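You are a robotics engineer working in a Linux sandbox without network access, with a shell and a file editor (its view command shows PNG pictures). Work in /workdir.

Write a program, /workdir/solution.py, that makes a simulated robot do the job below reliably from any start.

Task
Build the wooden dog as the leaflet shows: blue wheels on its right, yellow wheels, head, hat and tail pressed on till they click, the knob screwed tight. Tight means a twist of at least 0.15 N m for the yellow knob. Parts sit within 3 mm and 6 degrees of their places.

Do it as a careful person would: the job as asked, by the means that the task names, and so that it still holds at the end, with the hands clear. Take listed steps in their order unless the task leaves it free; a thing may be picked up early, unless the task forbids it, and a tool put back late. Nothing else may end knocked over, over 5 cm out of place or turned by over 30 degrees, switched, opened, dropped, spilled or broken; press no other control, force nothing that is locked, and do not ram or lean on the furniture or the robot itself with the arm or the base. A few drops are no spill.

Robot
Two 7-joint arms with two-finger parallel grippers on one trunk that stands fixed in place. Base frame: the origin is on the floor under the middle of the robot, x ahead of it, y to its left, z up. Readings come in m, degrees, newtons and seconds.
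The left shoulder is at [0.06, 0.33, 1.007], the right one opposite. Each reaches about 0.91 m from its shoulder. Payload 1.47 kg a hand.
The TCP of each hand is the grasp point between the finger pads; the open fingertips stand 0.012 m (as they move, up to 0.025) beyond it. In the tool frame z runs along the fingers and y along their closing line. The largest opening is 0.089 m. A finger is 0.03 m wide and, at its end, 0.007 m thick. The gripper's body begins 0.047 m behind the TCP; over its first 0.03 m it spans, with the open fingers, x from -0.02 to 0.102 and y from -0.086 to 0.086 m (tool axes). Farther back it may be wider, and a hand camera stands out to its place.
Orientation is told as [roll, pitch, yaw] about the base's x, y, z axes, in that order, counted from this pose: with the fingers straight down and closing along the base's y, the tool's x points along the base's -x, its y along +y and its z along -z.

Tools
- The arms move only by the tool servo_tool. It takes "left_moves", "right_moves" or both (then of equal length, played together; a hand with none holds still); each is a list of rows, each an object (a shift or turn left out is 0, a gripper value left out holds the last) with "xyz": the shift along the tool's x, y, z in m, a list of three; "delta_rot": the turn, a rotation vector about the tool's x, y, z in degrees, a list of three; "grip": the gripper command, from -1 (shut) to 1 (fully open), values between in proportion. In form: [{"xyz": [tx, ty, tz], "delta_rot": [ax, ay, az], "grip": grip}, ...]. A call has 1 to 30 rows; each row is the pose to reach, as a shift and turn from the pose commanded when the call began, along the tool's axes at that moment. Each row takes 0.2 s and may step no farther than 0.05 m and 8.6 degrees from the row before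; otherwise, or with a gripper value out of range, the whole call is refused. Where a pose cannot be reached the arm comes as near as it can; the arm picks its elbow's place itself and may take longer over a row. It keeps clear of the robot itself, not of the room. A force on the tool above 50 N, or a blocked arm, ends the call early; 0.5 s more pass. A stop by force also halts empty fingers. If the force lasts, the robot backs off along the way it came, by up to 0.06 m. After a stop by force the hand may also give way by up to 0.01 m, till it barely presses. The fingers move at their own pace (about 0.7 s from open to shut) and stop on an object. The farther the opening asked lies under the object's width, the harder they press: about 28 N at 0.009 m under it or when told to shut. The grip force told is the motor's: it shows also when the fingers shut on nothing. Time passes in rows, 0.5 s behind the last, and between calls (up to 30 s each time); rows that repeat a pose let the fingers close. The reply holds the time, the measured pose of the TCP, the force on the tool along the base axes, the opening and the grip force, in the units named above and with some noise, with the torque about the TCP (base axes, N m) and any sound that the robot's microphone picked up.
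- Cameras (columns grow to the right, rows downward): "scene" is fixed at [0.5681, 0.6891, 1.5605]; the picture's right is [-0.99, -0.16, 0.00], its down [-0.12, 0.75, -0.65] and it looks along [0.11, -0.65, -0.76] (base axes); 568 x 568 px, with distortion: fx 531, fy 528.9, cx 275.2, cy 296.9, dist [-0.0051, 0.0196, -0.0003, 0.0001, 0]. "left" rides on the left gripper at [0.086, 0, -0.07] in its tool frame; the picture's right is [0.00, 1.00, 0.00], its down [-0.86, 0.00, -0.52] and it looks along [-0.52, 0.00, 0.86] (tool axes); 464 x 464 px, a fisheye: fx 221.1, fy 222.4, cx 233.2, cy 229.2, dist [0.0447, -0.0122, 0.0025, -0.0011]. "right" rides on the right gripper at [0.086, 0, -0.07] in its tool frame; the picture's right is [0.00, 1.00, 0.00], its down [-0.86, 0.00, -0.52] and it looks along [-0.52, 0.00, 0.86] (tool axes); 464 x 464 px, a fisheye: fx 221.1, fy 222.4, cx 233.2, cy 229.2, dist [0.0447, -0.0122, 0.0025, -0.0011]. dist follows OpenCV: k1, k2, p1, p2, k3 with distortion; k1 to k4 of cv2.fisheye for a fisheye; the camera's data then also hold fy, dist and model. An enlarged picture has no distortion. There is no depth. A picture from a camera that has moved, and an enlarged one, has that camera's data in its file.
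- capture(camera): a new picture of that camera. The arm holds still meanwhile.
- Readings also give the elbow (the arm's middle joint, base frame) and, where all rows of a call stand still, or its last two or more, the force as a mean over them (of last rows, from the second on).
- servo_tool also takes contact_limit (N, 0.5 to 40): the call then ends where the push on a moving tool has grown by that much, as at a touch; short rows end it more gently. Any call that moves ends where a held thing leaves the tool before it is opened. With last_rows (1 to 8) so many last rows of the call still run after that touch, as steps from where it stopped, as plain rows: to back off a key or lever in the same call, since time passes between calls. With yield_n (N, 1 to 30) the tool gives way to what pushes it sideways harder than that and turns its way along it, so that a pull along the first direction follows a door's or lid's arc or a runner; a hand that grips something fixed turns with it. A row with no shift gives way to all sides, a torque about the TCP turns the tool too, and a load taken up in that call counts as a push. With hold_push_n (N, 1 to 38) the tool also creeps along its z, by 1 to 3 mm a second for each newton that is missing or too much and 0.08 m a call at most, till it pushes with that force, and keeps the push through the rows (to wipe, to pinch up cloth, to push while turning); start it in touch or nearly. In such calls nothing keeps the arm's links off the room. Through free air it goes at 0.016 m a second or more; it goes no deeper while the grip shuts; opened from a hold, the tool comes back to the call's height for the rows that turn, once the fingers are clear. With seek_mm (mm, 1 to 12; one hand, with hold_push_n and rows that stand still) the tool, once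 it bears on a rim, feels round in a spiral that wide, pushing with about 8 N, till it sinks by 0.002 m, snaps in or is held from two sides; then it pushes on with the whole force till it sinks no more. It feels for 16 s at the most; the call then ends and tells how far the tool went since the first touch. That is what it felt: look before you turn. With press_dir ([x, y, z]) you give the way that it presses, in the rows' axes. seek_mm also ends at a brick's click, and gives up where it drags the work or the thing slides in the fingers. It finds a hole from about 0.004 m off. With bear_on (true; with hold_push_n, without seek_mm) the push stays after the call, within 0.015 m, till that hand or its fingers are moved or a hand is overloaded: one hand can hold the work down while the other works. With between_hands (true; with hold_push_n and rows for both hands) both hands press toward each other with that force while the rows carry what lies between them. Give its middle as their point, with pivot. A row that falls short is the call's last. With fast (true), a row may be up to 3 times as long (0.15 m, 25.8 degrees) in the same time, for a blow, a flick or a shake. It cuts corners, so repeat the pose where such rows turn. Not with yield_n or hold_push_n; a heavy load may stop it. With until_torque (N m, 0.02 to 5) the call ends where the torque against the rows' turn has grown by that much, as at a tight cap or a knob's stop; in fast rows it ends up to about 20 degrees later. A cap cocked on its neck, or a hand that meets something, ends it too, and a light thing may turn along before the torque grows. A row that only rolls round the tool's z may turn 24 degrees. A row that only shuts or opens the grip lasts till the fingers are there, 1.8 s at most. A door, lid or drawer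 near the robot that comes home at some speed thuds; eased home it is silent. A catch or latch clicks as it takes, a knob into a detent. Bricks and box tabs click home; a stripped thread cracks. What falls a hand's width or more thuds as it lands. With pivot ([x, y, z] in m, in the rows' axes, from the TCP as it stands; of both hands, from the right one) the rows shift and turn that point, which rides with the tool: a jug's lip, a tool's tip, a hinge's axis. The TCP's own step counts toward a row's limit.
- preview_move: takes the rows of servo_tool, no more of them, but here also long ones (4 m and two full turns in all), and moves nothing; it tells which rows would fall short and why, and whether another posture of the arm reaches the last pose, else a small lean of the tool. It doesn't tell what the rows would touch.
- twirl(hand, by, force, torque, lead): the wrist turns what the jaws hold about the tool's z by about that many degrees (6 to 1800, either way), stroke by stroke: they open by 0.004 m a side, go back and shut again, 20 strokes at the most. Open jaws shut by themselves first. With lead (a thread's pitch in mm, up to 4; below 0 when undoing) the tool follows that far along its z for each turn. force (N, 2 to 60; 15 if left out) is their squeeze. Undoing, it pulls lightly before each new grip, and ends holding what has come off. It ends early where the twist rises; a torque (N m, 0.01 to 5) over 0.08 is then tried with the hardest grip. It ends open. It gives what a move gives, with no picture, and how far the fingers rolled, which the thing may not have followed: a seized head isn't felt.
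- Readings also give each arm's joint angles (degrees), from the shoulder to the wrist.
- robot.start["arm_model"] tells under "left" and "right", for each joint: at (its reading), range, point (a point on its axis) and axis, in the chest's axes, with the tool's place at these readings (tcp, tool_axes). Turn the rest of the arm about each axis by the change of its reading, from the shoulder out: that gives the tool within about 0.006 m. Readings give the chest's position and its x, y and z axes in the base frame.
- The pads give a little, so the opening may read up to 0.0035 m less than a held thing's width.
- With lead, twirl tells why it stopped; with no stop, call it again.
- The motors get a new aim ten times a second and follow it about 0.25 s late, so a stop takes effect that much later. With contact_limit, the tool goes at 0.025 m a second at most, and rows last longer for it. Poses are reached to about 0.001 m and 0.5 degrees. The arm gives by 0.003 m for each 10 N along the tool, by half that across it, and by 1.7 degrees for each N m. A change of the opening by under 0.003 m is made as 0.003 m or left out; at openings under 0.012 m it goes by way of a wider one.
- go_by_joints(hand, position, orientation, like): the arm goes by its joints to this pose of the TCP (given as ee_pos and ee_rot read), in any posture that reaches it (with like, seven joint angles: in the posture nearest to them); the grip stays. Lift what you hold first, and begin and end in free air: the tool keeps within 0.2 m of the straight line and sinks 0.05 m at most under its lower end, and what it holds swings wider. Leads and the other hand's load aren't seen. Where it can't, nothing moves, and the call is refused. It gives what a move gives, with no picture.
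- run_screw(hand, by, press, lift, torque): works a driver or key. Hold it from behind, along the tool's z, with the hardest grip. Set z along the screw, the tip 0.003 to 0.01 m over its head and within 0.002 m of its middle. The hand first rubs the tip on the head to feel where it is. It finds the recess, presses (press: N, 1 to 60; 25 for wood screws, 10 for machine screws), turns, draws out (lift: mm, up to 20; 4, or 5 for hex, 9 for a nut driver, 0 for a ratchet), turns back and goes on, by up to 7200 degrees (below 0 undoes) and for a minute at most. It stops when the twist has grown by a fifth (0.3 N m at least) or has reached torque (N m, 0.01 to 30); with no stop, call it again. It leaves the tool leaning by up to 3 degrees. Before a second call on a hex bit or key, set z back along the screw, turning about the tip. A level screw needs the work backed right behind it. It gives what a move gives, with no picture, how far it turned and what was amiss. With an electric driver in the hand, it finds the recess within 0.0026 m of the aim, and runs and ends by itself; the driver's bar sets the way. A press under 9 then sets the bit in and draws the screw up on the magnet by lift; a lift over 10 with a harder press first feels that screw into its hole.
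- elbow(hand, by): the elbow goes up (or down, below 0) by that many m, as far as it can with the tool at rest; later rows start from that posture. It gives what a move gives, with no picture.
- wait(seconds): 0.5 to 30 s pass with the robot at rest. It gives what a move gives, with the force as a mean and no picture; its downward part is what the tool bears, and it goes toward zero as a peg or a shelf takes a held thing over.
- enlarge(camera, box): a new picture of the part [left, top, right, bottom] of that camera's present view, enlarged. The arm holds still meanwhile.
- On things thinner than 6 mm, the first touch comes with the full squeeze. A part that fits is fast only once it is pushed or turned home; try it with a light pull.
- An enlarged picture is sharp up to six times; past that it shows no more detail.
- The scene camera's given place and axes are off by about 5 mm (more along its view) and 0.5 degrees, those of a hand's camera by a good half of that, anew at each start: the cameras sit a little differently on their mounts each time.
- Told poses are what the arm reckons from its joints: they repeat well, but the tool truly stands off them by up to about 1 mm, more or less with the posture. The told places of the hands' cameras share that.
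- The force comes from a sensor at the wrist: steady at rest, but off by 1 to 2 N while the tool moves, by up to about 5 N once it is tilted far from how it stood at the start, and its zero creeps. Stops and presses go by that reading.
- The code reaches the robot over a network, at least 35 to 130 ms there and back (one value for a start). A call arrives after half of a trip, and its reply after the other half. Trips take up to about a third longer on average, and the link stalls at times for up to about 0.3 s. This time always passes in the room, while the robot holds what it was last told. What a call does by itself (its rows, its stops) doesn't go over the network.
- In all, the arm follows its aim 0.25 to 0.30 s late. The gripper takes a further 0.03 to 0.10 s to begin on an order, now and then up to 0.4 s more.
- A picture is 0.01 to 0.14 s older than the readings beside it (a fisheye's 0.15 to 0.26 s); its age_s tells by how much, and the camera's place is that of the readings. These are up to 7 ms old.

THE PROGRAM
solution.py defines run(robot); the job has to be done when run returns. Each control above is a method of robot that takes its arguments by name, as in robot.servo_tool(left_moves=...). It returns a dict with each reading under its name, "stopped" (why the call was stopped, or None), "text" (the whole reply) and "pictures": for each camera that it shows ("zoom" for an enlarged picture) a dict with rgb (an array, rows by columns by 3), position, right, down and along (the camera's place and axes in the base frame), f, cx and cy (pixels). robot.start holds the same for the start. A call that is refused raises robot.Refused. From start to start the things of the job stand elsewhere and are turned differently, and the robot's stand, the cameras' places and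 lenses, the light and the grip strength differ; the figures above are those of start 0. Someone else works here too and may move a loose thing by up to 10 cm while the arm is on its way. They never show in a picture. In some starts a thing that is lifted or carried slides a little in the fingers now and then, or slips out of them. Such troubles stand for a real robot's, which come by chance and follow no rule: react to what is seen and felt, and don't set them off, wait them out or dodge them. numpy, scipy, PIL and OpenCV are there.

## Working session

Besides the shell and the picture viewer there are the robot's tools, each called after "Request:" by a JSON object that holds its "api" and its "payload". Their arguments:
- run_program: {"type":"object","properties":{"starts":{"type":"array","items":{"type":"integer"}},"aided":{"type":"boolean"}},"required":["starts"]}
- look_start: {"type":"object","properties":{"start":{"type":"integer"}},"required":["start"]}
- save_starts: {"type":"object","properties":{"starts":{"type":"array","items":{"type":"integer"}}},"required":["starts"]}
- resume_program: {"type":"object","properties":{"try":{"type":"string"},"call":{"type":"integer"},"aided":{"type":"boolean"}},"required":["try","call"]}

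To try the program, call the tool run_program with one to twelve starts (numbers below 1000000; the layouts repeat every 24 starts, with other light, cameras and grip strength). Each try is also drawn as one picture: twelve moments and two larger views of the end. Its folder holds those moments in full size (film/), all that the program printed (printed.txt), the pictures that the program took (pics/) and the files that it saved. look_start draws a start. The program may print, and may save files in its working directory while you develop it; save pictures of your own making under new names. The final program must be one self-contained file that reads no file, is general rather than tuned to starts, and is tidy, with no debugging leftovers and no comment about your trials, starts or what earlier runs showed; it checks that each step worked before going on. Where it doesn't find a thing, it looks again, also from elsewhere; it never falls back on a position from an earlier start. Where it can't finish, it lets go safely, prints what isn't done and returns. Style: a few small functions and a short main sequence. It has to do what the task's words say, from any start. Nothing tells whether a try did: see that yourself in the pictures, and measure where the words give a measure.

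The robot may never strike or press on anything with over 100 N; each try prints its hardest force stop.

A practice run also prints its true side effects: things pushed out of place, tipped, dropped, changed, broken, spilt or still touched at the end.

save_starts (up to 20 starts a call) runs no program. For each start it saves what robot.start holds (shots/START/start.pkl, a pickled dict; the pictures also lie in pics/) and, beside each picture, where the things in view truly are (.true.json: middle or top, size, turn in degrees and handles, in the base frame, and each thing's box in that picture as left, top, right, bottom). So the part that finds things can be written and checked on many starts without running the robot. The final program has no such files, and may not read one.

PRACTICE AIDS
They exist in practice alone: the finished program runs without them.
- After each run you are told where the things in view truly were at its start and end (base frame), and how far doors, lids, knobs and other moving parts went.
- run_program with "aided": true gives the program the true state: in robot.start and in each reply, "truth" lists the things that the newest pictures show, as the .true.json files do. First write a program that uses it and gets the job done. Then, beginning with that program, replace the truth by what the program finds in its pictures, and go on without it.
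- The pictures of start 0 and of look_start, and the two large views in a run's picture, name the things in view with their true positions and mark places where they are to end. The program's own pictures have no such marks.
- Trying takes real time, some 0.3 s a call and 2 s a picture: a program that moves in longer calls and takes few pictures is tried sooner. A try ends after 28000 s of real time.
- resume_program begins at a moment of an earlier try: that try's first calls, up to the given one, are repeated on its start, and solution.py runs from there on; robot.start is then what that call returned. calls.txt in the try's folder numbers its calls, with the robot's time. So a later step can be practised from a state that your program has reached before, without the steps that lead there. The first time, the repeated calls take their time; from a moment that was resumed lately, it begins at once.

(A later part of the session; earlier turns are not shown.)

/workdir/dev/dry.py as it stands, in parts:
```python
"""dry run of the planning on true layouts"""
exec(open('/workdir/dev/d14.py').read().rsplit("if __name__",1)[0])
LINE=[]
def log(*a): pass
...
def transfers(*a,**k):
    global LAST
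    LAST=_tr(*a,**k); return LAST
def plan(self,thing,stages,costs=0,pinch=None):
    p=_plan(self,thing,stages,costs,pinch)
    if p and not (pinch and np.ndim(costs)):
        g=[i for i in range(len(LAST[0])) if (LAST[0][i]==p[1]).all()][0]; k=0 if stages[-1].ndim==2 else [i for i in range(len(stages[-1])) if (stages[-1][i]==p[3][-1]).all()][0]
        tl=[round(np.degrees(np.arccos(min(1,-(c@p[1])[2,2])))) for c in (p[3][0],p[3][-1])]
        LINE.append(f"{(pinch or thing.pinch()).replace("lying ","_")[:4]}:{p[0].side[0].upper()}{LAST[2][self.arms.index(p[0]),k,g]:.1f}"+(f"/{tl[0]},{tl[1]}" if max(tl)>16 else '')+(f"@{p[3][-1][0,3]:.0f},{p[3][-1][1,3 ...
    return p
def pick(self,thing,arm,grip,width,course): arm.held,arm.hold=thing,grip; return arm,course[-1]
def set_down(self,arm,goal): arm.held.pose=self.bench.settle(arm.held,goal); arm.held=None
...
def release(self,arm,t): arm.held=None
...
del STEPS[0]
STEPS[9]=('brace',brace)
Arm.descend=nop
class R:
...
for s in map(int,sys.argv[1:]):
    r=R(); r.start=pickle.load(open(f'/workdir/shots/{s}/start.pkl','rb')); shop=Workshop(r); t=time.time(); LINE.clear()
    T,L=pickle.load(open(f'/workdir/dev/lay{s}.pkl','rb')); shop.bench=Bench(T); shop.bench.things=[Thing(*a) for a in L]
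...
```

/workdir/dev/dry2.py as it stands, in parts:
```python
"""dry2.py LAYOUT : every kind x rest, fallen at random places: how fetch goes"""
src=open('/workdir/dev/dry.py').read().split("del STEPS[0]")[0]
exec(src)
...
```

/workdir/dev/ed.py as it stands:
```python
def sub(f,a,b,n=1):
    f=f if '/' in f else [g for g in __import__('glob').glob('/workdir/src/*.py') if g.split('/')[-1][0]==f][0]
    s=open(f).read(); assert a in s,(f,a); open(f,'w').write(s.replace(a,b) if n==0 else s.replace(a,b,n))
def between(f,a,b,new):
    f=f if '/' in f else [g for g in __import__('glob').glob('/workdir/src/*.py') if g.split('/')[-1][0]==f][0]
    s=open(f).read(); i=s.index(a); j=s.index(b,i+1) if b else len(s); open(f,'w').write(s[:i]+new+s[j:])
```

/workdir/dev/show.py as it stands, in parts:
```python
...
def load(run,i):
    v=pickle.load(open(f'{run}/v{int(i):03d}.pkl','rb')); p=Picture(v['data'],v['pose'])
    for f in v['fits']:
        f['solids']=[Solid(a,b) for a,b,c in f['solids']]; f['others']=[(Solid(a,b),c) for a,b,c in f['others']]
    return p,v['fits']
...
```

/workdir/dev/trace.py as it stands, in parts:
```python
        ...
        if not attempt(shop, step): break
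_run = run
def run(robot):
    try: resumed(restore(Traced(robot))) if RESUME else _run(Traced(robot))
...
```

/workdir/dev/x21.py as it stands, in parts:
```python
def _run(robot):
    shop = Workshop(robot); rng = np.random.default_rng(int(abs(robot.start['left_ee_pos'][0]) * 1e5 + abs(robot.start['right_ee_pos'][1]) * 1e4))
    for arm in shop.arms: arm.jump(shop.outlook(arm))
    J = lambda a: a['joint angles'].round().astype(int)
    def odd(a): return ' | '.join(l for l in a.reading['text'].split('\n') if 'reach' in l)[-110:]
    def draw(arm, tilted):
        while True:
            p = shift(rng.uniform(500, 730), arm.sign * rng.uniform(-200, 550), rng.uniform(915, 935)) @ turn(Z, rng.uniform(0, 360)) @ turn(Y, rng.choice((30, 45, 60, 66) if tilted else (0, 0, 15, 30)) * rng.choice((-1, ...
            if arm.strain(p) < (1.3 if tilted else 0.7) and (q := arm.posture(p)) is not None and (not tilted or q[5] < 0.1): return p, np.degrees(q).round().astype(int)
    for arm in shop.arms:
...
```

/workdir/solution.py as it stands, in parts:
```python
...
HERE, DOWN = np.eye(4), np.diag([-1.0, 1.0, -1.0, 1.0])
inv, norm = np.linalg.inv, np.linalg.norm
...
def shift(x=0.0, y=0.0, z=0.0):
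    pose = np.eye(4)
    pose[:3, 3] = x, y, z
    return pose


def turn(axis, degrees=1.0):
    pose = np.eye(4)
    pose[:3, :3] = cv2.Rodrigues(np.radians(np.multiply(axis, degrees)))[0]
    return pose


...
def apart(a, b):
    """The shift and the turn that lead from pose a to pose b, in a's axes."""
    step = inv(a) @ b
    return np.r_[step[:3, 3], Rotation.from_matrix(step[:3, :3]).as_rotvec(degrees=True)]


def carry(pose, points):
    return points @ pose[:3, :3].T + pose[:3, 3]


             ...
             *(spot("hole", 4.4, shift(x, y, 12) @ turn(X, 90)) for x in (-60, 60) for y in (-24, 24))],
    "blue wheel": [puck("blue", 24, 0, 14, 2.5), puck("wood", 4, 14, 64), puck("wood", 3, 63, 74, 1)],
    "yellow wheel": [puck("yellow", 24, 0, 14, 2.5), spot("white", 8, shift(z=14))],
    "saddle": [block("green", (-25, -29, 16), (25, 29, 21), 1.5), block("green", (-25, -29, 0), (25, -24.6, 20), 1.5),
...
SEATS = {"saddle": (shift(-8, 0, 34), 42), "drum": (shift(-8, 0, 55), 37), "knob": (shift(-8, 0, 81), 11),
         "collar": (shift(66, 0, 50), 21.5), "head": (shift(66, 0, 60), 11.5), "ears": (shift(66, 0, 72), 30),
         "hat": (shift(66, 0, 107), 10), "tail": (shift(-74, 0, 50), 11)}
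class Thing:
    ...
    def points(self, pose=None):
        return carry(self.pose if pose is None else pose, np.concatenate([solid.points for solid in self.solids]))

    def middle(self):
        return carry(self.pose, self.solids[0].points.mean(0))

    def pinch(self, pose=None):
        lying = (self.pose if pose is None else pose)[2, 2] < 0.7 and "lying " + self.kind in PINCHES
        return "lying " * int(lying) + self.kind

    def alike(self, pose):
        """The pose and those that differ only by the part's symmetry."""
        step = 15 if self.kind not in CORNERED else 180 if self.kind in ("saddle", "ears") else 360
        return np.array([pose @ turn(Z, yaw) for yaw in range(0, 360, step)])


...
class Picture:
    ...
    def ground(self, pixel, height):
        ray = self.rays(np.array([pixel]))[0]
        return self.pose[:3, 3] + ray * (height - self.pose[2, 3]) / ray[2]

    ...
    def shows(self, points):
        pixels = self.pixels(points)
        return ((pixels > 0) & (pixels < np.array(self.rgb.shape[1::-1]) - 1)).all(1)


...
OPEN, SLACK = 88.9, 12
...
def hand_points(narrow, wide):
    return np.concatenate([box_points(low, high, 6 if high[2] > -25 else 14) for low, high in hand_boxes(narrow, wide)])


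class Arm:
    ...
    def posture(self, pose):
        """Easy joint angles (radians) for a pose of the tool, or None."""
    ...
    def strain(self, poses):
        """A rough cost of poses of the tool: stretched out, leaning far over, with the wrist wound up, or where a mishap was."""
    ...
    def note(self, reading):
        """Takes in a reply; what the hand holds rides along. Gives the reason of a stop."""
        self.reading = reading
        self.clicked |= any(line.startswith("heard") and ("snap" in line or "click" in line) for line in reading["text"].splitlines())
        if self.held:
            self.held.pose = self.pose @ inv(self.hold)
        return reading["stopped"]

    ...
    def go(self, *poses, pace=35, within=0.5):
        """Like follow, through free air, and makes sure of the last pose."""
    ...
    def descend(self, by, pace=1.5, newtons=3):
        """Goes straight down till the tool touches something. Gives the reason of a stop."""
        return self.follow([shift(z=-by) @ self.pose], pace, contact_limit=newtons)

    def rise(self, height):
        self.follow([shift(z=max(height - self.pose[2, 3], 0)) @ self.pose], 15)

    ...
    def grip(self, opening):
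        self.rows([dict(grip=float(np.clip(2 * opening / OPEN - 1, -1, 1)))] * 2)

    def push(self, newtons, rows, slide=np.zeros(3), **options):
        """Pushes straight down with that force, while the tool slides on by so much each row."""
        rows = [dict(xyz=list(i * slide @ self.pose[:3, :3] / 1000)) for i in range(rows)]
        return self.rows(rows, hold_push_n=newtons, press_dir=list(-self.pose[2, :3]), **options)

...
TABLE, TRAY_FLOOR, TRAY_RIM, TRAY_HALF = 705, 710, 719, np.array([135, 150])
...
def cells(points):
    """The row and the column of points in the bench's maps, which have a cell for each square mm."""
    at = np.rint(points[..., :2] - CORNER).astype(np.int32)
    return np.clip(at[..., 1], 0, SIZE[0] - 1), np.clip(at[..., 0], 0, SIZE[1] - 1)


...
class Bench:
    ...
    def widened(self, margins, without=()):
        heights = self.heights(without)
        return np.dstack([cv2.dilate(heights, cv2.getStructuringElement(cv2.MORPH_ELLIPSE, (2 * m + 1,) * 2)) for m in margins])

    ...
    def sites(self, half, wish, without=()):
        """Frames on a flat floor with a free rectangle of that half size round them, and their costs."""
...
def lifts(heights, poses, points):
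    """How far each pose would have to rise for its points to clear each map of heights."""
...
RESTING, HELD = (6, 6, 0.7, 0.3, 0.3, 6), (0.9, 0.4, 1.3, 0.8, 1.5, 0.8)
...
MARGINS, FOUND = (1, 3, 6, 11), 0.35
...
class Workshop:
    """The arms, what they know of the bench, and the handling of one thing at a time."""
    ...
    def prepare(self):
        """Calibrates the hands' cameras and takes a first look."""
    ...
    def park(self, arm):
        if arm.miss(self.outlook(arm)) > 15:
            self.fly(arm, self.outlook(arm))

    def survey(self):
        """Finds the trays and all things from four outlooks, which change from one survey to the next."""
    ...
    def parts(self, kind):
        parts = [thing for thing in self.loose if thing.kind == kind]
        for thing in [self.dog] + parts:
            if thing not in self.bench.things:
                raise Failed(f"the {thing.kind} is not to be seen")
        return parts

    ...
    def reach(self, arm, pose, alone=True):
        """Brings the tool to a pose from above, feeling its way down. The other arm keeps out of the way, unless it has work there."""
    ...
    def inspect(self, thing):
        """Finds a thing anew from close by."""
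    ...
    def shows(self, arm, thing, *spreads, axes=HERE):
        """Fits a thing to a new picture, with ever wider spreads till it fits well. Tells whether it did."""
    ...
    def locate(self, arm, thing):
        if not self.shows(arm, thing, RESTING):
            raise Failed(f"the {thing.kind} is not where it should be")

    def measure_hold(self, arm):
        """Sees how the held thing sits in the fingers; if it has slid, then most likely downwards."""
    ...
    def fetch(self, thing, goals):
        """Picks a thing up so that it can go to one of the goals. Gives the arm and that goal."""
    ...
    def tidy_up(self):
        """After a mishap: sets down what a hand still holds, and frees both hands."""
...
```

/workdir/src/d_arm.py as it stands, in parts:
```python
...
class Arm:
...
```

```bash
cd /workdir; python - <<'E'
import pickle
jobs={3:('seek',1),6:('seek',2),13:('seek',1),
 0:['hat','saddle','yellow wheel'],1:['knob','ears','tail'],2:['drum','collar','hat'],4:['blue wheel','knob','saddle'],5:['yellow wheel','head','ears'],
 7:['tail','hat','collar'],8:['ears','yellow wheel','knob'],9:['saddle','blue wheel','drum'],17:['tail','head','tail']}
tab={}
for s,j in jobs.items():
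    st=pickle.load(open(f'shots/{s}/start.pkl','rb')); tab[s]=(list(st['left_ee_pos'])+list(st['right_ee_pos']),j)
open('dev/x22.py','w').write('''
JOBS = %r
def seek_test(shop, width):
    dog, part = shop.dog, shop.parts('tail')[0]; seat, entry = SEATS['tail']
    if not shop.plan(part, [part.pose, part.alike(dog.pose @ seat)]): log('MOVING THE BODY'); fr, c = shop.bench.sites((100, 48), (570, 150), [dog]); shop.set_down(*shop.fetch(dog, fr[c.argmin()][None]))
    arm, goal = shop.fetch(part, part.alike(dog.pose @ seat)); seat = inv(dog.pose) @ goal
    shop.reach(arm, shift(z=entry + 12) @ dog.pose @ seat @ arm.hold); shop.locate(arm, dog); shop.measure_hold(arm)
    goal = dog.pose @ seat; h = lambda: arm.held.pose[2, 3] - goal[2, 3]
    closing = arm.pose[:3, 1] * (1, 1, 0); closing /= norm(closing); level = np.cross(closing, Z)
    def peck(o):
        arm.go(shift(z=entry + 3 - h()) @ arm.pose, shift(*o[:2], entry + 3) @ goal @ arm.hold, within=0.35); arm.descend(7.5, newtons=4); return h()
    centre = np.zeros(3)
    for name, d in (('level', level), ('closing', closing)):
        ks = np.arange(-3.5, 3.6, 0.875); hs = np.array([peck(centre + k * d) for k in ks]); log('SCAN', name, ks, hs)
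        w = (hs.max() - hs - 0.3).clip(0) + 1e-6; centre = centre + d * (w @ ks / w.sum())
    log('CENTRE', centre @ level, centre @ closing)
    for r, d in ((1.3, level), (2, -level), (2, closing), (2.7, level), (3.4, -level), (3.4, -closing), (4.5, level)):
        h0 = peck(centre + r * d); p0, t0 = arm.pose, arm.reading['clock']; arm.clicked = False
        arm.push(3, 3, seek_mm=width); log('SEEK', r, d, 'from %%.1f to %%.1f' %% (h0, h()), '%%.0fs' %% (arm.reading['clock'] - t0), arm.pose[:3, 3] - p0[:3, 3], arm.reading['stopped'])
        if arm.clicked: log('CLICKED'); break
        arm.go(shift(z=entry + 12 - h()) @ arm.pose); hold = arm.hold; before = dog.pose
        shop.shows(arm, arm.held, HELD, np.multiply(HELD, (4, 1, 4.5, 2, 8, 2))); log('  HOLD', apart(hold, inv(arm.held.pose) @ arm.pose)); arm.note(arm.reading)
    shop.release(arm, part)

def spill(shop, kind, rng):
    part = [t for t in shop.loose if t.kind == kind and t in shop.bench.things][0]; shop.inspect(part)
    grips, widths, costs = transfers(shop.arms, shop.bench.widened(MARGINS, [part]), part.pinch(), [part.pose])
    lean = np.degrees(np.arccos(-(part.pose @ grips)[:, 2, 2].clip(-1, 1))); total = costs[:, 0] + np.abs(lean - rng.choice((30, 45))) / 15
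    for i in np.argsort(total, axis=None)[:50]:
        a, g = np.unravel_index(i, total.shape); arm = shop.arms[a]
        if np.isfinite(total[a, g]) and arm.posture(part.pose @ grips[g]) is not None: break
    shop.pick(part, arm, grips[g], widths[g], [part.pose])
    walls, room = shop.bench.room(shop.bench.things), shop.bench.room([part]); size = np.ptp(part.points(HERE), axis=0).max() / 2
    for _ in range(3000):
        place = np.r_[part.middle()[:2] + rng.normal(0, 70, 2), 0]
        if not (size - 3 < walls[cells(place)] < size + 14 and room[cells(place)] > size - 4 and shop.bench.ground[cells(place)] == TRAY_FLOOR): continue
        tool = shift(*place[:2], 760) @ turn(Z, rng.uniform(0, 360)) @ turn(Y, rng.choice((-60, -45, 45, 60))) @ DOWN
        pose = tool @ inv(arm.hold); pose = shift(*place[:2] - carry(pose, part.solids[0].points.mean(0))[:2], TRAY_RIM + rng.uniform(8, 30) - part.points(pose)[:, 2].min()) @ pose
        if abs(pose[2, :3] @ part.pose[2, :3]) < 0.55 and arm.strain(pose @ arm.hold) < 1.6 and arm.posture(pose @ arm.hold) is not None and lifts(shop.bench.widened([6], [part]), (pose @ arm.hold)[None], hand_points(widths[g], 88))[0, 0] < -3: break
    else: log('NO SPILL SITE'); pose = shift(z=40) @ part.pose
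    shop.reach(arm, pose @ arm.hold); log('SPILL', kind, 'at', part.middle(), 'up', part.pose[2, :3]); arm.held = None; arm.grip(OPEN); arm.rise(900)
    return part

def recover(shop, kind):
    shop.survey(); part = min(shop.parts(kind), key=lambda t: t.pose[2, 2])
    fr, c = shop.bench.sites((40, 40), (570, part.pose[1, 3] * 0.6), [part])
    arm, goal = shop.fetch(part, part.alike(fr[c.argmin()])); shop.measure_hold(arm); shop.set_down(arm, goal); shop.inspect(part); log('RECOVERED', kind, part.pose[2, :3])

def _run(robot):
    me = list(robot.start['left_ee_pos']) + list(robot.start['right_ee_pos']); s = min(JOBS, key=lambda s: norm(np.subtract(JOBS[s][0], me))); job = JOBS[s][1]
    shop, rng = Workshop(robot), np.random.default_rng(s); shop.prepare(); log('JOB', s, job)
    if job[0] == 'seek': return seek_test(shop, job[1])
    for kind in job:
        log('STEP', kind)
        try: spill(shop, kind, rng)
        except Failed as f: log('MISHAP in spill', f); shop.tidy_up()
        for tries in range(3):
            try: recover(shop, kind); break
            except Failed as f: log('MISHAP', f); shop.tidy_up()
        else: log('GAVE UP', kind)
        if robot.n > 520: break
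    for arm in shop.arms: shop.park(arm)
''' % tab)
E
python - <<'E'
import sys; sys.path.insert(0,'/workdir/dev')
from ed import *
sub('/workdir/dev/trace.py','''_run = run
''','''_fly, _plan, _drag = Workshop.fly, Workshop.plan, Workshop.drag
def fly(self, arm, pose, again=True):
    if not again: log('    UNWOUND', arm.side)
    _fly(self, arm, pose, again)
    if abs(arm['joint angles'][4]) > 100: log('    joints', arm.side, arm['joint angles'])
def drag(self, thing): log('    DRAG', thing.kind); _drag(self, thing)
_pick = Workshop.pick
def pick(self, thing, arm, grip, width, course):
    log('    PICK', thing.kind, arm.side, 'lean %.0f -> %.0f' % tuple(np.degrees(np.arccos(min(1, -(c @ grip)[2, 2]))) for c in (course[0], course[-1])), 'w%.0f' % width, 'tcp', grip[:3, 3], 'to', course[-1][:3, 3], course[-1][2, :3]); return _pick(self, thing, arm, grip, width, course)
Workshop.fly, Workshop.drag, Workshop.pick = fly, drag, pick
_run = run
''')
E
python dev/mk.py trace x22; python -m pyflakes solution.py 2>/dev/null | head; python -c "import ast;ast.parse(open('solution.py').read())"; N=99 timeout 500 python dev/dry.py 0 2>&1 | tail -5
```

```text
0 blue:L0.4 blue:L0.5 body:R0.7@580,24 post:L1.3/15,40 _bod:L0.3@628,539 yell:L0.7 yell:L0.3 !!!putting the yellow wheel on: the left hand found nothing to press on 14s
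```

```bash
cd /workdir; python - <<'E'
import sys; sys.path.insert(0,'/workdir/dev')
from ed import *
sub('/workdir/dev/dry.py',"STEPS[9]=('brace',brace)\nArm.descend=nop","STEPS[7]=('brace',brace)\nArm.descend=lambda *a,**k:True; Arm.rise=nop\n_dr=Workshop.drag\ndef drag(s,t): LINE.append('DRAG'); _dr(s,t)\nWorkshop.drag=drag")
sub('/workdir/dev/dry.py',"def pick(self,thing,arm,grip,width,course): arm.held","def pick(self,thing,arm,grip,width,course): arm.held")
E
(timeout 900 python dev/dry.py 0 2 3 4 5 7 > /tmp/dA.txt 2>&1 &); (timeout 900 python dev/dry.py 8 9 10 11 12 14 > /tmp/dB.txt 2>&1 &)
```

```text
(no output)
```

Request:
{"api": "run_program", "payload": {"starts": [3,6,13,0,1,2,4,5,7,8,9,17]}}

```text
start 3: the program ran to its end; ended at 368 s after 206 calls; force stops 0; side effects: none; picture: runs/025_start3/film.png
truly, at the start (base frame, m): wooden dog body middle [0.668, -0.007, 0.751], turned -140.0 degrees; blue wheel with axle middle [0.631, 0.128, 0.747], turned -54.0 degrees; blue wheel with axle middle [0.481, 0.456, 0.742], turned -164.0 degrees; gold dog collar middle [0.463, 0.02, 0.71], turned -140.0 degrees; pair of dog ears middle [0.523, -0.106, 0.723], turned -96.0 degrees; green saddle middle [0.442, -0.329, 0.718], turned -96.0 degrees; little drum middle [0.59, -0.434, 0.723], turned -114.0 degrees; yellow wheel middle [0.535, 0.15, 0.717], turned -90.0 degrees; yellow wheel middle [0.513, 0.258, 0.717], turned -102.0 degrees; wooden dog head middle [0.527, -0.256, 0.738], turned -70.0 degrees; yellow knob middle [0.65, -0.415, 0.721], turned -90.0 degrees; wooden dog tail middle [0.655, 0.325, 0.734], turned -90.0 degrees; little blue hat middle [0.648, -0.325, 0.723], turned 127.0 degrees; tray of dog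 parts middle [0.59, -0.34, 0.712], turned -90.0 degrees
truly, at the end (base frame, m): wooden dog body middle [0.645, 0.007, 0.751], turned -127.0 degrees; blue wheel with axle middle [0.633, 0.131, 0.747], turned -53.0 degrees; blue wheel with axle middle [0.481, 0.456, 0.742], turned -164.0 degrees; gold dog collar middle [0.463, 0.02, 0.71], turned -140.0 degrees; pair of dog ears middle [0.523, -0.106, 0.723], turned -96.0 degrees; green saddle middle [0.442, -0.329, 0.718], turned -96.0 degrees; little drum middle [0.59, -0.434, 0.723], turned -114.0 degrees; yellow wheel middle [0.537, 0.152, 0.717], turned -89.0 degrees; yellow wheel middle [0.514, 0.26, 0.717], turned -102.0 degrees; wooden dog head middle [0.527, -0.256, 0.738], turned -70.0 degrees; yellow knob middle [0.65, -0.415, 0.721], turned -90.0 degrees; wooden dog tail middle [0.619, -0.049, 0.779], turned -103.0 degrees; little blue hat middle [0.648, -0.325, 0.723], turned 127.0 degrees; left birch drawer middle [0.581, -0.006, 0.591], slid to 0.0 (shut 0.0, open 0.304); blue stacking ring middle [0.785, -0.22, 0.714], turned -90.0 degrees; tray of dog parts middle [0.59, -0.34, 0.712], turned -90.0 degrees
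truly, parts that move: top grey drawer slides from 0 (shut) to 296 (open) mm: 0 at the start, 0 to 0 on the way, 0 at the end; left birch drawer slides from 0 (shut) to 304 (open) mm: 0 at the start, 0 to 0 on the way, 0 at the end

start 6: the program ran to its end; ended at 333 s after 202 calls; force stops 0; side effects: none; picture: runs/025_start6/film.png
truly, at the start (base frame, m): wooden dog body middle [0.634, 0.095, 0.751], turned -160.0 degrees; blue wheel with axle middle [0.73, 0.237, 0.747], turned 13.0 degrees; blue wheel with axle middle [0.699, 0.345, 0.747], turned -89.0 degrees; gold dog collar middle [0.616, 0.613, 0.71], turned -55.0 degrees; pair of dog ears middle [0.517, -0.123, 0.725], turned 67.0 degrees; green saddle middle [0.49, -0.224, 0.718], turned -89.0 degrees; little drum middle [0.685, -0.407, 0.718], turned -84.0 degrees; yellow wheel middle [0.537, 0.268, 0.717], turned 176.0 degrees; yellow wheel middle [0.544, 0.328, 0.717], turned 47.0 degrees; wooden dog head middle [0.617, -0.088, 0.733], turned 78.0 degrees; yellow knob middle [0.722, -0.251, 0.721], turned -47.0 degrees; wooden dog tail middle [0.697, 0.43, 0.734], turned -89.0 degrees; little blue hat middle [0.7, -0.19, 0.723], turned -90.0 degrees; tray of dog parts middle [0.64, -0.19, 0.712], turned -90.0 degrees; tray of wheels middle [0.639, 0.344, 0.712], turned -89.0 degrees
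truly, at the end (base frame, m): wooden dog body middle [0.617, 0.098, 0.751], turned -166.0 degrees; blue wheel with axle middle [0.73, 0.237, 0.747], turned 13.0 degrees; blue wheel with axle middle [0.699, 0.345, 0.747], turned -89.0 degrees; gold dog collar middle [0.616, 0.613, 0.71], turned -55.0 degrees; pair of dog ears middle [0.517, -0.123, 0.725], turned 67.0 degrees; green saddle middle [0.49, -0.224, 0.718], turned -89.0 degrees; little drum middle [0.685, -0.407, 0.718], turned -84.0 degrees; yellow wheel middle [0.537, 0.268, 0.717], turned 176.0 degrees; yellow wheel middle [0.544, 0.328, 0.717], turned 47.0 degrees; wooden dog head middle [0.617, -0.088, 0.733], turned 78.0 degrees; yellow knob middle [0.722, -0.251, 0.721], turned -47.0 degrees; wooden dog tail middle [0.626, 0.048, 0.714], turned -143.0 degrees; little blue hat middle [0.7, -0.19, 0.723], turned -90.0 degrees; left birch drawer middle [0.631, 0.144, 0.591], slid to 0.0 (shut 0.0, open 0.304); tray of wheels middle [0.639, 0.344, 0.712], turned -89.0 degrees; tray of dog parts middle [0.64, -0.19, 0.712], turned -90.0 degrees
truly, parts that move: left birch drawer slides from 0 (shut) to 304 (open) mm: 0 at the start, 0 to 0 on the way, 0 at the end; top grey drawer slides from 0 (shut) to 296 (open) mm: 0 at the start, 0 to 0 on the way, 0 at the end

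start 13: the program ran to its end; ended at 336 s after 198 calls; force stops 0; side effects: none; picture: runs/025_start13/film.png
truly, at the start (base frame, m): wooden dog body middle [0.635, 0.093, 0.751], turned 137.0 degrees; blue wheel with axle middle [0.694, 0.286, 0.747], turned 124.0 degrees; blue wheel with axle middle [0.467, 0.141, 0.742], turned 123.0 degrees; gold dog collar middle [0.602, 0.487, 0.715], turned 123.0 degrees; pair of dog ears middle [0.557, -0.399, 0.723], turned 25.0 degrees; green saddle middle [0.625, -0.101, 0.72], turned 61.0 degrees; little drum middle [0.512, 0.027, 0.718], turned -83.0 degrees; yellow wheel middle [0.505, 0.32, 0.717], turned -59.0 degrees; yellow wheel middle [0.517, 0.411, 0.717], turned 157.0 degrees; wooden dog head middle [0.51, -0.091, 0.733], turned -9.0 degrees; yellow knob middle [0.673, -0.234, 0.721], turned -98.0 degrees; wooden dog tail middle [0.655, 0.475, 0.734], turned -90.0 degrees; little blue hat middle [0.644, -0.183, 0.723], turned 38.0 degrees; tray of dog parts middle [0.59, -0.19, 0.712], turned -90.0 degrees; tray of wheels middle [0.595, 0.39, 0.712], turned -90.0 degrees; left birch drawer middle [0.581, 0.144, 0.591], slid to 0.0 (shut 0.0, open 0.304)
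truly, at the end (base frame, m): wooden dog body middle [0.619, 0.1, 0.751], turned 143.0 degrees; blue wheel with axle middle [0.694, 0.286, 0.747], turned 124.0 degrees; blue wheel with axle middle [0.467, 0.141, 0.742], turned 123.0 degrees; gold dog collar middle [0.602, 0.487, 0.715], turned 123.0 degrees; pair of dog ears middle [0.557, -0.399, 0.723], turned 25.0 degrees; green saddle middle [0.625, -0.101, 0.72], turned 61.0 degrees; little drum middle [0.512, 0.027, 0.718], turned -83.0 degrees; yellow wheel middle [0.505, 0.32, 0.717], turned -59.0 degrees; yellow wheel middle [0.517, 0.411, 0.717], turned 157.0 degrees; wooden dog head middle [0.51, -0.091, 0.733], turned -9.0 degrees; yellow knob middle [0.673, -0.234, 0.721], turned -98.0 degrees; wooden dog tail middle [0.64, 0.157, 0.714], turned -79.0 degrees; little blue hat middle [0.644, -0.183, 0.723], turned 38.0 degrees; left birch drawer middle [0.581, 0.144, 0.591], slid to 0.0 (shut 0.0, open 0.304); tray of wheels middle [0.595, 0.39, 0.712], turned -90.0 degrees; wooden dog leaflet middle [0.875, 0.271, 0.838], turned -90.0 degrees
truly, parts that move: left birch drawer slides from 0 (shut) to 304 (open) mm: 0 at the start, 0 to 0 on the way, 0 at the end; top grey drawer slides from 0 (shut) to 296 (open) mm: 0 at the start, 0 to 0 on the way, 0 at the end

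start 0: the program ran to its end; ended at 704 s after 346 calls; force stops 0; side effects: none; picture: runs/025_start0/film.png
truly, at the start (base frame, m): wooden dog body middle [0.699, -0.006, 0.751], turned -6.0 degrees; blue wheel with axle middle [0.673, 0.153, 0.747], turned 115.0 degrees; blue wheel with axle middle [0.716, 0.307, 0.747], turned 121.0 degrees; gold dog collar middle [0.641, 0.399, 0.715], turned 51.0 degrees; pair of dog ears middle [0.685, -0.219, 0.727], turned 54.0 degrees; green saddle middle [0.567, -0.111, 0.718], turned 179.0 degrees; little drum middle [0.615, -0.467, 0.718], turned -91.0 degrees; yellow wheel middle [0.545, 0.204, 0.717], turned 44.0 degrees; yellow wheel middle [0.588, 0.312, 0.717], turned 16.0 degrees; wooden dog head middle [0.588, -0.248, 0.733], turned 17.0 degrees; yellow knob middle [0.69, -0.373, 0.721], turned 164.0 degrees; wooden dog tail middle [0.707, 0.404, 0.719], turned -6.0 degrees; little blue hat middle [0.726, -0.329, 0.723], turned 92.0 degrees; tray of dog parts middle [0.644, -0.279, 0.712], turned -89.0 degrees
truly, at the end (base frame, m): wooden dog body middle [0.699, -0.006, 0.751], turned -6.0 degrees; blue wheel with axle middle [0.673, 0.153, 0.747], turned 115.0 degrees; blue wheel with axle middle [0.716, 0.307, 0.747], turned 121.0 degrees; gold dog collar middle [0.641, 0.399, 0.715], turned 51.0 degrees; pair of dog ears middle [0.685, -0.219, 0.727], turned 54.0 degrees; green saddle middle [0.565, -0.055, 0.715], turned 30.0 degrees; little drum middle [0.615, -0.467, 0.718], turned -91.0 degrees; yellow wheel middle [0.549, 0.064, 0.712], turned 74.0 degrees; yellow wheel middle [0.554, 0.272, 0.717], turned 39.0 degrees; wooden dog head middle [0.588, -0.248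, 0.733], turned 17.0 degrees; yellow knob middle [0.69, -0.373, 0.721], turned 164.0 degrees; wooden dog tail middle [0.707, 0.406, 0.719], turned 58.0 degrees; little blue hat middle [0.589, -0.343, 0.723], turned 105.0 degrees; tray of dog parts middle [0.644, -0.279, 0.712], turned -89.0 degrees; tray of wheels middle [0.645, 0.276, 0.712], turned -96.0 degrees; glockenspiel mallet middle [0.762, -0.57, 0.713], turned -90.0 degrees
truly, parts that move: top grey drawer slides from 0 (shut) to 296 (open) mm: 0 at the start, 0 to 0 on the way, 0 at the end; middle birch drawer slides from 0 (shut) to 304 (open) mm: 0 at the start, 0 to 0 on the way, 0 at the end; left birch drawer slides from 0 (shut) to 304 (open) mm: 0 at the start, 0 to 0 on the way, 0 at the end

start 1: the program ran to its end; ended at 554 s after 278 calls; force stops 0; side effects: none; picture: runs/025_start1/film.png
truly, at the start (base frame, m): wooden dog body middle [0.65, -0.069, 0.751], turned -54.0 degrees; blue wheel with axle middle [0.617, 0.096, 0.747], turned -96.0 degrees; blue wheel with axle middle [0.705, 0.19, 0.747], turned -90.0 degrees; gold dog collar middle [0.487, 0.125, 0.71], turned 107.0 degrees; pair of dog ears middle [0.523, -0.061, 0.723], turned -77.0 degrees; green saddle middle [0.585, -0.458, 0.72], turned 110.0 degrees; little drum middle [0.562, -0.586, 0.718], turned -137.0 degrees; yellow wheel middle [0.549, 0.122, 0.717], turned -177.0 degrees; yellow wheel middle [0.549, 0.215, 0.717], turned 91.0 degrees; wooden dog head middle [0.552, -0.333, 0.733], turned -111.0 degrees; yellow knob middle [0.658, -0.49, 0.721], turned -121.0 degrees; wooden dog tail middle [0.708, 0.324, 0.719], turned -178.0 degrees; little blue hat middle [0.717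, -0.426, 0.723], turned -117.0 degrees; tray of wheels middle [0.645, 0.19, 0.712], turned -90.0 degrees; left birch drawer middle [0.631, -0.056, 0.591], slid to 0.0 (shut 0.0, open 0.304)
truly, at the end (base frame, m): wooden dog body middle [0.65, -0.069, 0.751], turned -54.0 degrees; blue wheel with axle middle [0.617, 0.096, 0.747], turned -96.0 degrees; blue wheel with axle middle [0.705, 0.19, 0.747], turned -90.0 degrees; gold dog collar middle [0.487, 0.125, 0.71], turned 107.0 degrees; pair of dog ears middle [0.564, -0.144, 0.723], turned 179.0 degrees; green saddle middle [0.585, -0.458, 0.72], turned 110.0 degrees; little drum middle [0.561, -0.587, 0.718], turned -138.0 degrees; yellow wheel middle [0.549, 0.122, 0.717], turned -177.0 degrees; yellow wheel middle [0.549, 0.215, 0.717], turned 91.0 degrees; wooden dog head middle [0.552, -0.333, 0.733], turned -111.0 degrees; yellow knob middle [0.667, -0.328, 0.721], turned -118.0 degrees; wooden dog tail middle [0.629, 0.257, 0.734], turned 175.0 degrees; little blue hat middle [0.717, -0.426, 0.723], turned -117.0 degrees; tray of dog parts middle [0.632, -0.373, 0.712], turned -91.0 degrees; tray of wheels middle [0.645, 0.19, 0.712], turned -90.0 degrees; middle birch drawer middle [0.631, -0.478, 0.591], slid to 0.0 (shut 0.0, open 0.304)
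truly, parts that move: left birch drawer slides from 0 (shut) to 304 (open) mm: 0 at the start, 0 to 0 on the way, 0 at the end; top grey drawer slides from 0 (shut) to 296 (open) mm: 0 at the start, 0 to 0 on the way, 0 at the end; middle birch drawer slides from 0 (shut) to 304 (open) mm: 0 at the start, 0 to 0 on the way, 0 at the end

start 2: the program ran to its end; ended at 414 s after 204 calls; force stops 0; side effects: none; picture: runs/025_start2/film.png
truly, at the start (base frame, m): wooden dog body middle [0.663, 0.139, 0.751], turned 1.0 degrees; blue wheel with axle middle [0.707, 0.296, 0.747], turned 101.0 degrees; blue wheel with axle middle [0.631, 0.508, 0.747], turned -102.0 degrees; gold dog collar middle [0.505, 0.198, 0.71], turned -154.0 degrees; pair of dog ears middle [0.638, -0.076, 0.727], turned 89.0 degrees; green saddle middle [0.568, -0.231, 0.72], turned 85.0 degrees; little drum middle [0.553, -0.313, 0.723], turned -22.0 degrees; yellow wheel middle [0.575, 0.302, 0.717], turned -90.0 degrees; yellow wheel middle [0.545, 0.373, 0.717], turned -163.0 degrees; wooden dog head middle [0.696, -0.004, 0.728], turned 173.0 degrees; yellow knob middle [0.72, -0.286, 0.721], turned -56.0 degrees; wooden dog tail middle [0.676, 0.447, 0.719], turned 41.0 degrees; little blue hat middle [0.693, -0.164, 0.723], turned 93.0 degrees; tray of dog parts middle [0.64, -0.19, 0.712], turned -90.0 degrees
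truly, at the end (base frame, m): wooden dog body middle [0.663, 0.139, 0.751], turned 1.0 degrees; blue wheel with axle middle [0.707, 0.296, 0.747], turned 101.0 degrees; blue wheel with axle middle [0.631, 0.508, 0.747], turned -102.0 degrees; gold dog collar middle [0.575, 0.039, 0.71], turned -103.0 degrees; pair of dog ears middle [0.634, -0.076, 0.727], turned 91.0 degrees; green saddle middle [0.579, -0.211, 0.72], turned 67.0 degrees; little drum middle [0.556, -0.128, 0.723], turned -33.0 degrees; yellow wheel middle [0.575, 0.302, 0.717], turned -90.0 degrees; yellow wheel middle [0.545, 0.373, 0.717], turned -163.0 degrees; wooden dog head middle [0.696, -0.004, 0.728], turned 173.0 degrees; yellow knob middle [0.72, -0.286, 0.721], turned -56.0 degrees; wooden dog tail middle [0.675, 0.449, 0.719], turned 112.0 degrees; little blue hat middle [0.677, -0.168, 0.723], turned -120.0 degrees; tray of wheels middle [0.635, 0.393, 0.712], turned -90.0 degrees; glockenspiel mallet middle [0.762, -0.47, 0.713], turned -90.0 degrees; tray of dog parts middle [0.64, -0.19, 0.712], turned -90.0 degrees
truly, parts that move: left birch drawer slides from 0 (shut) to 304 (open) mm: 0 at the start, 0 to 0 on the way, 0 at the end; middle birch drawer slides from 0 (shut) to 304 (open) mm: 0 at the start, 0 to 0 on the way, 0 at the end

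start 4: the program ran to its end; ended at 526 s after 273 calls; force stops 0; side effects: none; picture: runs/025_start4/film.png
truly, at the start (base frame, m): wooden dog body middle [0.715, 0.091, 0.751], turned -19.0 degrees; blue wheel with axle middle [0.732, 0.271, 0.747], turned 23.0 degrees; blue wheel with axle middle [0.766, 0.384, 0.747], turned -91.0 degrees; gold dog collar middle [0.718, 0.498, 0.715], turned 66.0 degrees; pair of dog ears middle [0.707, -0.139, 0.727], turned 107.0 degrees; green saddle middle [0.598, -0.207, 0.72], turned -153.0 degrees; little drum middle [0.662, -0.314, 0.723], turned -49.0 degrees; yellow wheel middle [0.624, 0.313, 0.717], turned -141.0 degrees; yellow wheel middle [0.612, 0.485, 0.717], turned -11.0 degrees; wooden dog head middle [0.588, -0.107, 0.733], turned -108.0 degrees; yellow knob middle [0.771, -0.309, 0.721], turned 134.0 degrees; wooden dog tail middle [0.625, 0.569, 0.714], turned 53.0 degrees; little blue hat middle [0.776, -0.149, 0.723], turned 75.0 degrees; tray of wheels middle [0.706, 0.386, 0.712], turned -91.0 degrees; tray of dog parts middle [0.69, -0.19, 0.712], turned -90.0 degrees
truly, at the end (base frame, m): wooden dog body middle [0.715, 0.091, 0.751], turned -19.0 degrees; blue wheel with axle middle [0.75, 0.268, 0.747], turned 179.0 degrees; blue wheel with axle middle [0.587, 0.175, 0.742], turned -104.0 degrees; gold dog collar middle [0.718, 0.498, 0.715], turned 66.0 degrees; pair of dog ears middle [0.707, -0.139, 0.727], turned 107.0 degrees; green saddle middle [0.619, -0.209, 0.72], turned -180.0 degrees; little drum middle [0.662, -0.314, 0.723], turned -49.0 degrees; yellow wheel middle [0.624, 0.313, 0.717], turned -141.0 degrees; yellow wheel middle [0.612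, 0.485, 0.717], turned -11.0 degrees; wooden dog head middle [0.588, -0.107, 0.733], turned -108.0 degrees; yellow knob middle [0.7, -0.225, 0.721], turned -179.0 degrees; wooden dog tail middle [0.625, 0.569, 0.714], turned 53.0 degrees; little blue hat middle [0.776, -0.149, 0.723], turned 75.0 degrees; tray of wheels middle [0.706, 0.386, 0.712], turned -91.0 degrees; glockenspiel mallet middle [0.812, -0.47, 0.713], turned -90.0 degrees; tray of dog parts middle [0.69, -0.19, 0.712], turned -90.0 degrees
truly, parts that move: left birch drawer slides from 0 (shut) to 304 (open) mm: 0 at the start, 0 to 0 on the way, 0 at the end; middle birch drawer slides from 0 (shut) to 304 (open) mm: 0 at the start, 0 to 0 on the way, 0 at the end; top grey drawer slides from 0 (shut) to 296 (open) mm: 0 at the start, 0 to 0 on the way, 0 at the end

start 5: the program ran to its end; ended at 602 s after 295 calls; force stops 0; side effects: none; picture: runs/025_start5/film.png
truly, at the start (base frame, m): wooden dog body middle [0.765, 0.097, 0.751], turned -32.0 degrees; blue wheel with axle middle [0.606, 0.072, 0.742], turned -10.0 degrees; blue wheel with axle middle [0.698, 0.281, 0.747], turned 37.0 degrees; gold dog collar middle [0.537, 0.45, 0.71], turned -48.0 degrees; pair of dog ears middle [0.577, -0.073, 0.725], turned 1.0 degrees; green saddle middle [0.721, -0.384, 0.718], turned 150.0 degrees; little drum middle [0.636, -0.275, 0.723], turned 139.0 degrees; yellow wheel middle [0.588, 0.234, 0.717], turned 144.0 degrees; yellow wheel middle [0.599, 0.366, 0.717], turned -10.0 degrees; wooden dog head middle [0.656, -0.158, 0.733], turned -57.0 degrees; yellow knob middle [0.768, -0.311, 0.721], turned 95.0 degrees; wooden dog tail middle [0.742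, 0.461, 0.719], turned -108.0 degrees; little blue hat middle [0.773, -0.266, 0.723], turned 89.0 degrees
truly, at the end (base frame, m): wooden dog body middle [0.765, 0.097, 0.751], turned -32.0 degrees; blue wheel with axle middle [0.606, 0.072, 0.742], turned -10.0 degrees; blue wheel with axle middle [0.698, 0.281, 0.747], turned 37.0 degrees; gold dog collar middle [0.537, 0.45, 0.71], turned -48.0 degrees; pair of dog ears middle [0.604, -0.024, 0.723], turned 179.0 degrees; green saddle middle [0.721, -0.384, 0.718], turned 150.0 degrees; little drum middle [0.636, -0.275, 0.723], turned 139.0 degrees; yellow wheel middle [0.692, 0.024, 0.712], turned 114.0 degrees; yellow wheel middle [0.657, 0.422, 0.717], turned -59.0 degrees; wooden dog head middle [0.647, -0.177, 0.738], turned -179.0 degrees; yellow knob middle [0.768, -0.311, 0.721], turned 95.0 degrees; wooden dog tail middle [0.742, 0.461, 0.719], turned -108.0 degrees; little blue hat middle [0.773, -0.266, 0.723], turned 89.0 degrees; tray of wheels middle [0.695, 0.34, 0.712], turned -90.0 degrees; tray of dog parts middle [0.69, -0.24, 0.712], turned -90.0 degrees; glockenspiel mallet middle [0.812, -0.52, 0.713], turned -90.0 degrees
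truly, parts that move: left birch drawer slides from 0 (shut) to 304 (open) mm: 0 at the start, 0 to 0 on the way, 0 at the end; top grey drawer slides from 0 (shut) to 296 (open) mm: 0 at the start, 0 to 0 on the way, 0 at the end; middle birch drawer slides from 0 (shut) to 304 (open) mm: 0 at the start, 0 to 0 on the way, 0 at the end

start 7: the program ran to its end; ended at 432 s after 223 calls; force stops 0; side effects: none; picture: runs/025_start7/film.png
truly, at the start (base frame, m): wooden dog body middle [0.758, 0.014, 0.751], turned 142.0 degrees; blue wheel with axle middle [0.663, 0.135, 0.742], turned 96.0 degrees; blue wheel with axle middle [0.539, 0.282, 0.742], turned -122.0 degrees; gold dog collar middle [0.665, 0.442, 0.715], turned -107.0 degrees; pair of dog ears middle [0.727, -0.128, 0.727], turned 40.0 degrees; green saddle middle [0.609, 0.005, 0.715], turned -26.0 degrees; little drum middle [0.667, -0.337, 0.723], turned -42.0 degrees; yellow wheel middle [0.639, 0.272, 0.717], turned -92.0 degrees; yellow wheel middle [0.619, 0.375, 0.717], turned 15.0 degrees; wooden dog head middle [0.644, -0.184, 0.733], turned -78.0 degrees; yellow knob middle [0.663, -0.44, 0.716], turned -170.0 degrees; wooden dog tail middle [0.735, 0.475, 0.719], turned 159.0 degrees; little blue hat middle [0.75, -0.24, 0.723], turned -90.0 degrees; tray of dog parts middle [0.69, -0.24, 0.712], turned -90.0 degrees
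truly, at the end (base frame, m): wooden dog body middle [0.758, 0.014, 0.751], turned 142.0 degrees; blue wheel with axle middle [0.663, 0.135, 0.742], turned 96.0 degrees; blue wheel with axle middle [0.539, 0.282, 0.742], turned -122.0 degrees; gold dog collar middle [0.701, 0.424, 0.715], turned -168.0 degrees; pair of dog ears middle [0.727, -0.128, 0.727], turned 40.0 degrees; green saddle middle [0.609, 0.005, 0.715], turned -26.0 degrees; little drum middle [0.667, -0.337, 0.723], turned -42.0 degrees; yellow wheel middle [0.639, 0.272, 0.717], turned -92.0 degrees; yellow wheel middle [0.619, 0.375, 0.717], turned 15.0 degrees; wooden dog head middle [0.644, -0.184, 0.733], turned -78.0 degrees; yellow knob middle [0.663, -0.44, 0.716], turned -170.0 degrees; wooden dog tail middle [0.717, 0.344, 0.734], turned 150.0 degrees; little blue hat middle [0.726, -0.265, 0.723], turned 74.0 degrees; tray of wheels middle [0.703, 0.36, 0.712], turned -92.0 degrees; tray of dog parts middle [0.69, -0.24, 0.712], turned -90.0 degrees; glockenspiel mallet middle [0.812, -0.52, 0.713], turned -90.0 degrees
truly, parts that move: left birch drawer slides from 0 (shut) to 304 (open) mm: 0 at the start, 0 to 0 on the way, 0 at the end; top grey drawer slides from 0 (shut) to 296 (open) mm: 0 at the start, 0 to 0 on the way, 0 at the end; middle birch drawer slides from 0 (shut) to 304 (open) mm: 0 at the start, 0 to 0 on the way, 0 at the end

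start 8: the program ran to its end; ended at 612 s after 309 calls; force stops 0; side effects: none; picture: runs/025_start8/film.png
truly, at the start (base frame, m): wooden dog body middle [0.65, -0.016, 0.751], turned -57.0 degrees; blue wheel with axle middle [0.743, 0.112, 0.742], turned 103.0 degrees; blue wheel with axle middle [0.702, 0.202, 0.747], turned 1.0 degrees; gold dog collar middle [0.608, 0.361, 0.715], turned 20.0 degrees; pair of dog ears middle [0.659, -0.193, 0.727], turned 150.0 degrees; green saddle middle [0.57, -0.296, 0.72], turned 123.0 degrees; little drum middle [0.711, -0.323, 0.723], turned 25.0 degrees; yellow wheel middle [0.555, 0.219, 0.717], turned 59.0 degrees; yellow wheel middle [0.585, 0.29, 0.717], turned -90.0 degrees; wooden dog head middle [0.559, -0.173, 0.733], turned -136.0 degrees; yellow knob middle [0.671, -0.394, 0.721], turned 142.0 degrees; wooden dog tail middle [0.697, 0.483, 0.714], turned 142.0 degrees; little blue hat middle [0.7, -0.272, 0.723], turned -90.0 degrees; tray of dog parts middle [0.64, -0.271, 0.712], turned -90.0 degrees; tray of wheels middle [0.645, 0.29, 0.712], turned -90.0 degrees; left birch drawer middle [0.631, 0.044, 0.591], slid to 0.0 (shut 0.0, open 0.304)
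truly, at the end (base frame, m): wooden dog body middle [0.65, -0.016, 0.751], turned -57.0 degrees; blue wheel with axle middle [0.743, 0.112, 0.742], turned 103.0 degrees; blue wheel with axle middle [0.702, 0.202, 0.747], turned 1.0 degrees; gold dog collar middle [0.608, 0.361, 0.715], turned 20.0 degrees; pair of dog ears middle [0.556, -0.056, 0.723], turned -179.0 degrees; green saddle middle [0.57, -0.296, 0.72], turned 123.0 degrees; little drum middle [0.711, -0.323, 0.723], turned 25.0 degrees; yellow wheel middle [0.6, 0.189, 0.717], turned 121.0 degrees; yellow wheel middle [0.588, 0.28, 0.717], turned -90.0 degrees; wooden dog head middle [0.559, -0.173, 0.733], turned -136.0 degrees; yellow knob middle [0.644, -0.225, 0.721], turned -110.0 degrees; wooden dog tail middle [0.697, 0.483, 0.714], turned 142.0 degrees; little blue hat middle [0.7, -0.272, 0.723], turned -90.0 degrees; tray of wheels middle [0.645, 0.29, 0.712], turned -90.0 degrees; tray of dog parts middle [0.64, -0.271, 0.712], turned -90.0 degrees; glockenspiel mallet middle [0.762, -0.57, 0.713], turned -90.0 degrees
truly, parts that move: left birch drawer slides from 0 (shut) to 304 (open) mm: 0 at the start, 0 to 0 on the way, 0 at the end; top grey drawer slides from 0 (shut) to 296 (open) mm: 0 at the start, 0 to 0 on the way, 0 at the end; middle birch drawer slides from 0 (shut) to 304 (open) mm: 0 at the start, 0 to 0 on the way, 0 at the end

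start 9: the program ran to its end; ended at 377 s after 197 calls; force stops 0; side effects: none; picture: runs/025_start9/film.png
truly, at the start (base frame, m): wooden dog body middle [0.723, -0.127, 0.751], turned -79.0 degrees; blue wheel with axle middle [0.745, 0.014, 0.742], turned 131.0 degrees; blue wheel with axle middle [0.582, -0.064, 0.742], turned 23.0 degrees; gold dog collar middle [0.756, 0.392, 0.71], turned 146.0 degrees; pair of dog ears middle [0.767, -0.558, 0.725], turned 176.0 degrees; green saddle middle [0.609, -0.154, 0.715], turned 136.0 degrees; little drum middle [0.633, -0.608, 0.718], turned 85.0 degrees; yellow wheel middle [0.669, 0.113, 0.717], turned -82.0 degrees; yellow wheel middle [0.633, 0.223, 0.717], turned 41.0 degrees; wooden dog head middle [0.614, -0.307, 0.733], turned 148.0 degrees; yellow knob middle [0.661, -0.474, 0.721], turned -41.0 degrees; wooden dog tail middle [0.753, 0.276, 0.719], turned 15.0 degrees; little blue hat middle [0.772, -0.37, 0.723], turned 56.0 degrees; tray of wheels middle [0.715, 0.211, 0.712], turned -82.0 degrees
truly, at the end (base frame, m): wooden dog body middle [0.723, -0.127, 0.751], turned -79.0 degrees; blue wheel with axle middle [0.756, 0.159, 0.747], turned 145.0 degrees; blue wheel with axle middle [0.591, -0.062, 0.742], turned 22.0 degrees; gold dog collar middle [0.756, 0.392, 0.71], turned 146.0 degrees; pair of dog ears middle [0.767, -0.558, 0.725], turned 176.0 degrees; green saddle middle [0.612, -0.16, 0.715], turned 0.0 degrees; little drum middle [0.62, -0.4, 0.723], turned 130.0 degrees; yellow wheel middle [0.669, 0.113, 0.717], turned -82.0 degrees; yellow wheel middle [0.633, 0.223, 0.717], turned 41.0 degrees; wooden dog head middle [0.614, -0.307, 0.733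], turned 148.0 degrees; yellow knob middle [0.661, -0.474, 0.721], turned -41.0 degrees; wooden dog tail middle [0.753, 0.274, 0.719], turned -50.0 degrees; little blue hat middle [0.772, -0.37, 0.723], turned 56.0 degrees; tray of dog parts middle [0.69, -0.39, 0.712], turned -90.0 degrees; tray of wheels middle [0.715, 0.211, 0.712], turned -82.0 degrees; middle birch drawer middle [0.681, -0.478, 0.591], slid to 0.0 (shut 0.0, open 0.304)
truly, parts that move: top grey drawer slides from 0 (shut) to 296 (open) mm: 0 at the start, 0 to 0 on the way, 0 at the end; middle birch drawer slides from 0 (shut) to 304 (open) mm: 0 at the start, 0 to 0 on the way, 0 at the end; left birch drawer slides from 0 (shut) to 304 (open) mm: 0 at the start, 0 to 0 on the way, 0 at the end

start 17: the program ran to its end; ended at 597 s after 305 calls; force stops 0; side effects: none; picture: runs/025_start17/film.png
truly, at the start (base frame, m): wooden dog body middle [0.704, 0.034, 0.751], turned 120.0 degrees; blue wheel with axle middle [0.575, 0.066, 0.742], turned -57.0 degrees; blue wheel with axle middle [0.643, 0.366, 0.747], turned 85.0 degrees; gold dog collar middle [0.695, 0.501, 0.71], turned 93.0 degrees; pair of dog ears middle [0.642, -0.126, 0.725], turned 168.0 degrees; green saddle middle [0.513, -0.383, 0.718], turned -98.0 degrees; little drum middle [0.536, -0.062, 0.718], turned 94.0 degrees; yellow wheel middle [0.591, 0.222, 0.717], turned -103.0 degrees; yellow wheel middle [0.573, 0.323, 0.717], turned 89.0 degrees; wooden dog head middle [0.561, -0.201, 0.733], turned 82.0 degrees; yellow knob middle [0.669, -0.392, 0.721], turned 86.0 degrees; wooden dog tail middle [0.705, 0.375, 0.734], turned -90.0 degrees; little blue hat middle [0.703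, -0.288, 0.723], turned -93.0 degrees; tray of wheels middle [0.645, 0.29, 0.712], turned -90.0 degrees; tray of dog parts middle [0.643, -0.285, 0.712], turned -93.0 degrees; left birch drawer middle [0.631, 0.044, 0.591], slid to 0.0 (shut 0.0, open 0.304)
truly, at the end (base frame, m): wooden dog body middle [0.704, 0.034, 0.751], turned 120.0 degrees; blue wheel with axle middle [0.575, 0.066, 0.742], turned -57.0 degrees; blue wheel with axle middle [0.643, 0.366, 0.747], turned 85.0 degrees; gold dog collar middle [0.695, 0.501, 0.71], turned 93.0 degrees; pair of dog ears middle [0.642, -0.126, 0.725], turned 168.0 degrees; green saddle middle [0.513, -0.383, 0.718], turned -98.0 degrees; little drum middle [0.536, -0.062, 0.718], turned 94.0 degrees; yellow wheel middle [0.591, 0.222, 0.717], turned -103.0 degrees; yellow wheel middle [0.573, 0.323, 0.717], turned 89.0 degrees; wooden dog head middle [0.606, -0.232, 0.738], turned -180.0 degrees; yellow knob middle [0.669, -0.392, 0.721], turned 86.0 degrees; wooden dog tail middle [0.685, 0.216, 0.734], turned -8.0 degrees; little blue hat middle [0.703, -0.288, 0.723], turned -93.0 degrees; tray of wheels middle [0.645, 0.29, 0.712], turned -90.0 degrees; tray of dog parts middle [0.643, -0.285, 0.712], turned -93.0 degrees; glockenspiel mallet middle [0.762, -0.57, 0.713], turned -90.0 degrees
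truly, parts that move: left birch drawer slides from 0 (shut) to 304 (open) mm: 0 at the start, 0 to 0 on the way, 0 at the end; top grey drawer slides from 0 (shut) to 296 (open) mm: 0 at the start, 0 to 0 on the way, 0 at the end; middle birch drawer slides from 0 (shut) to 304 (open) mm: 0 at the start, 0 to 0 on the way, 0 at the end
```

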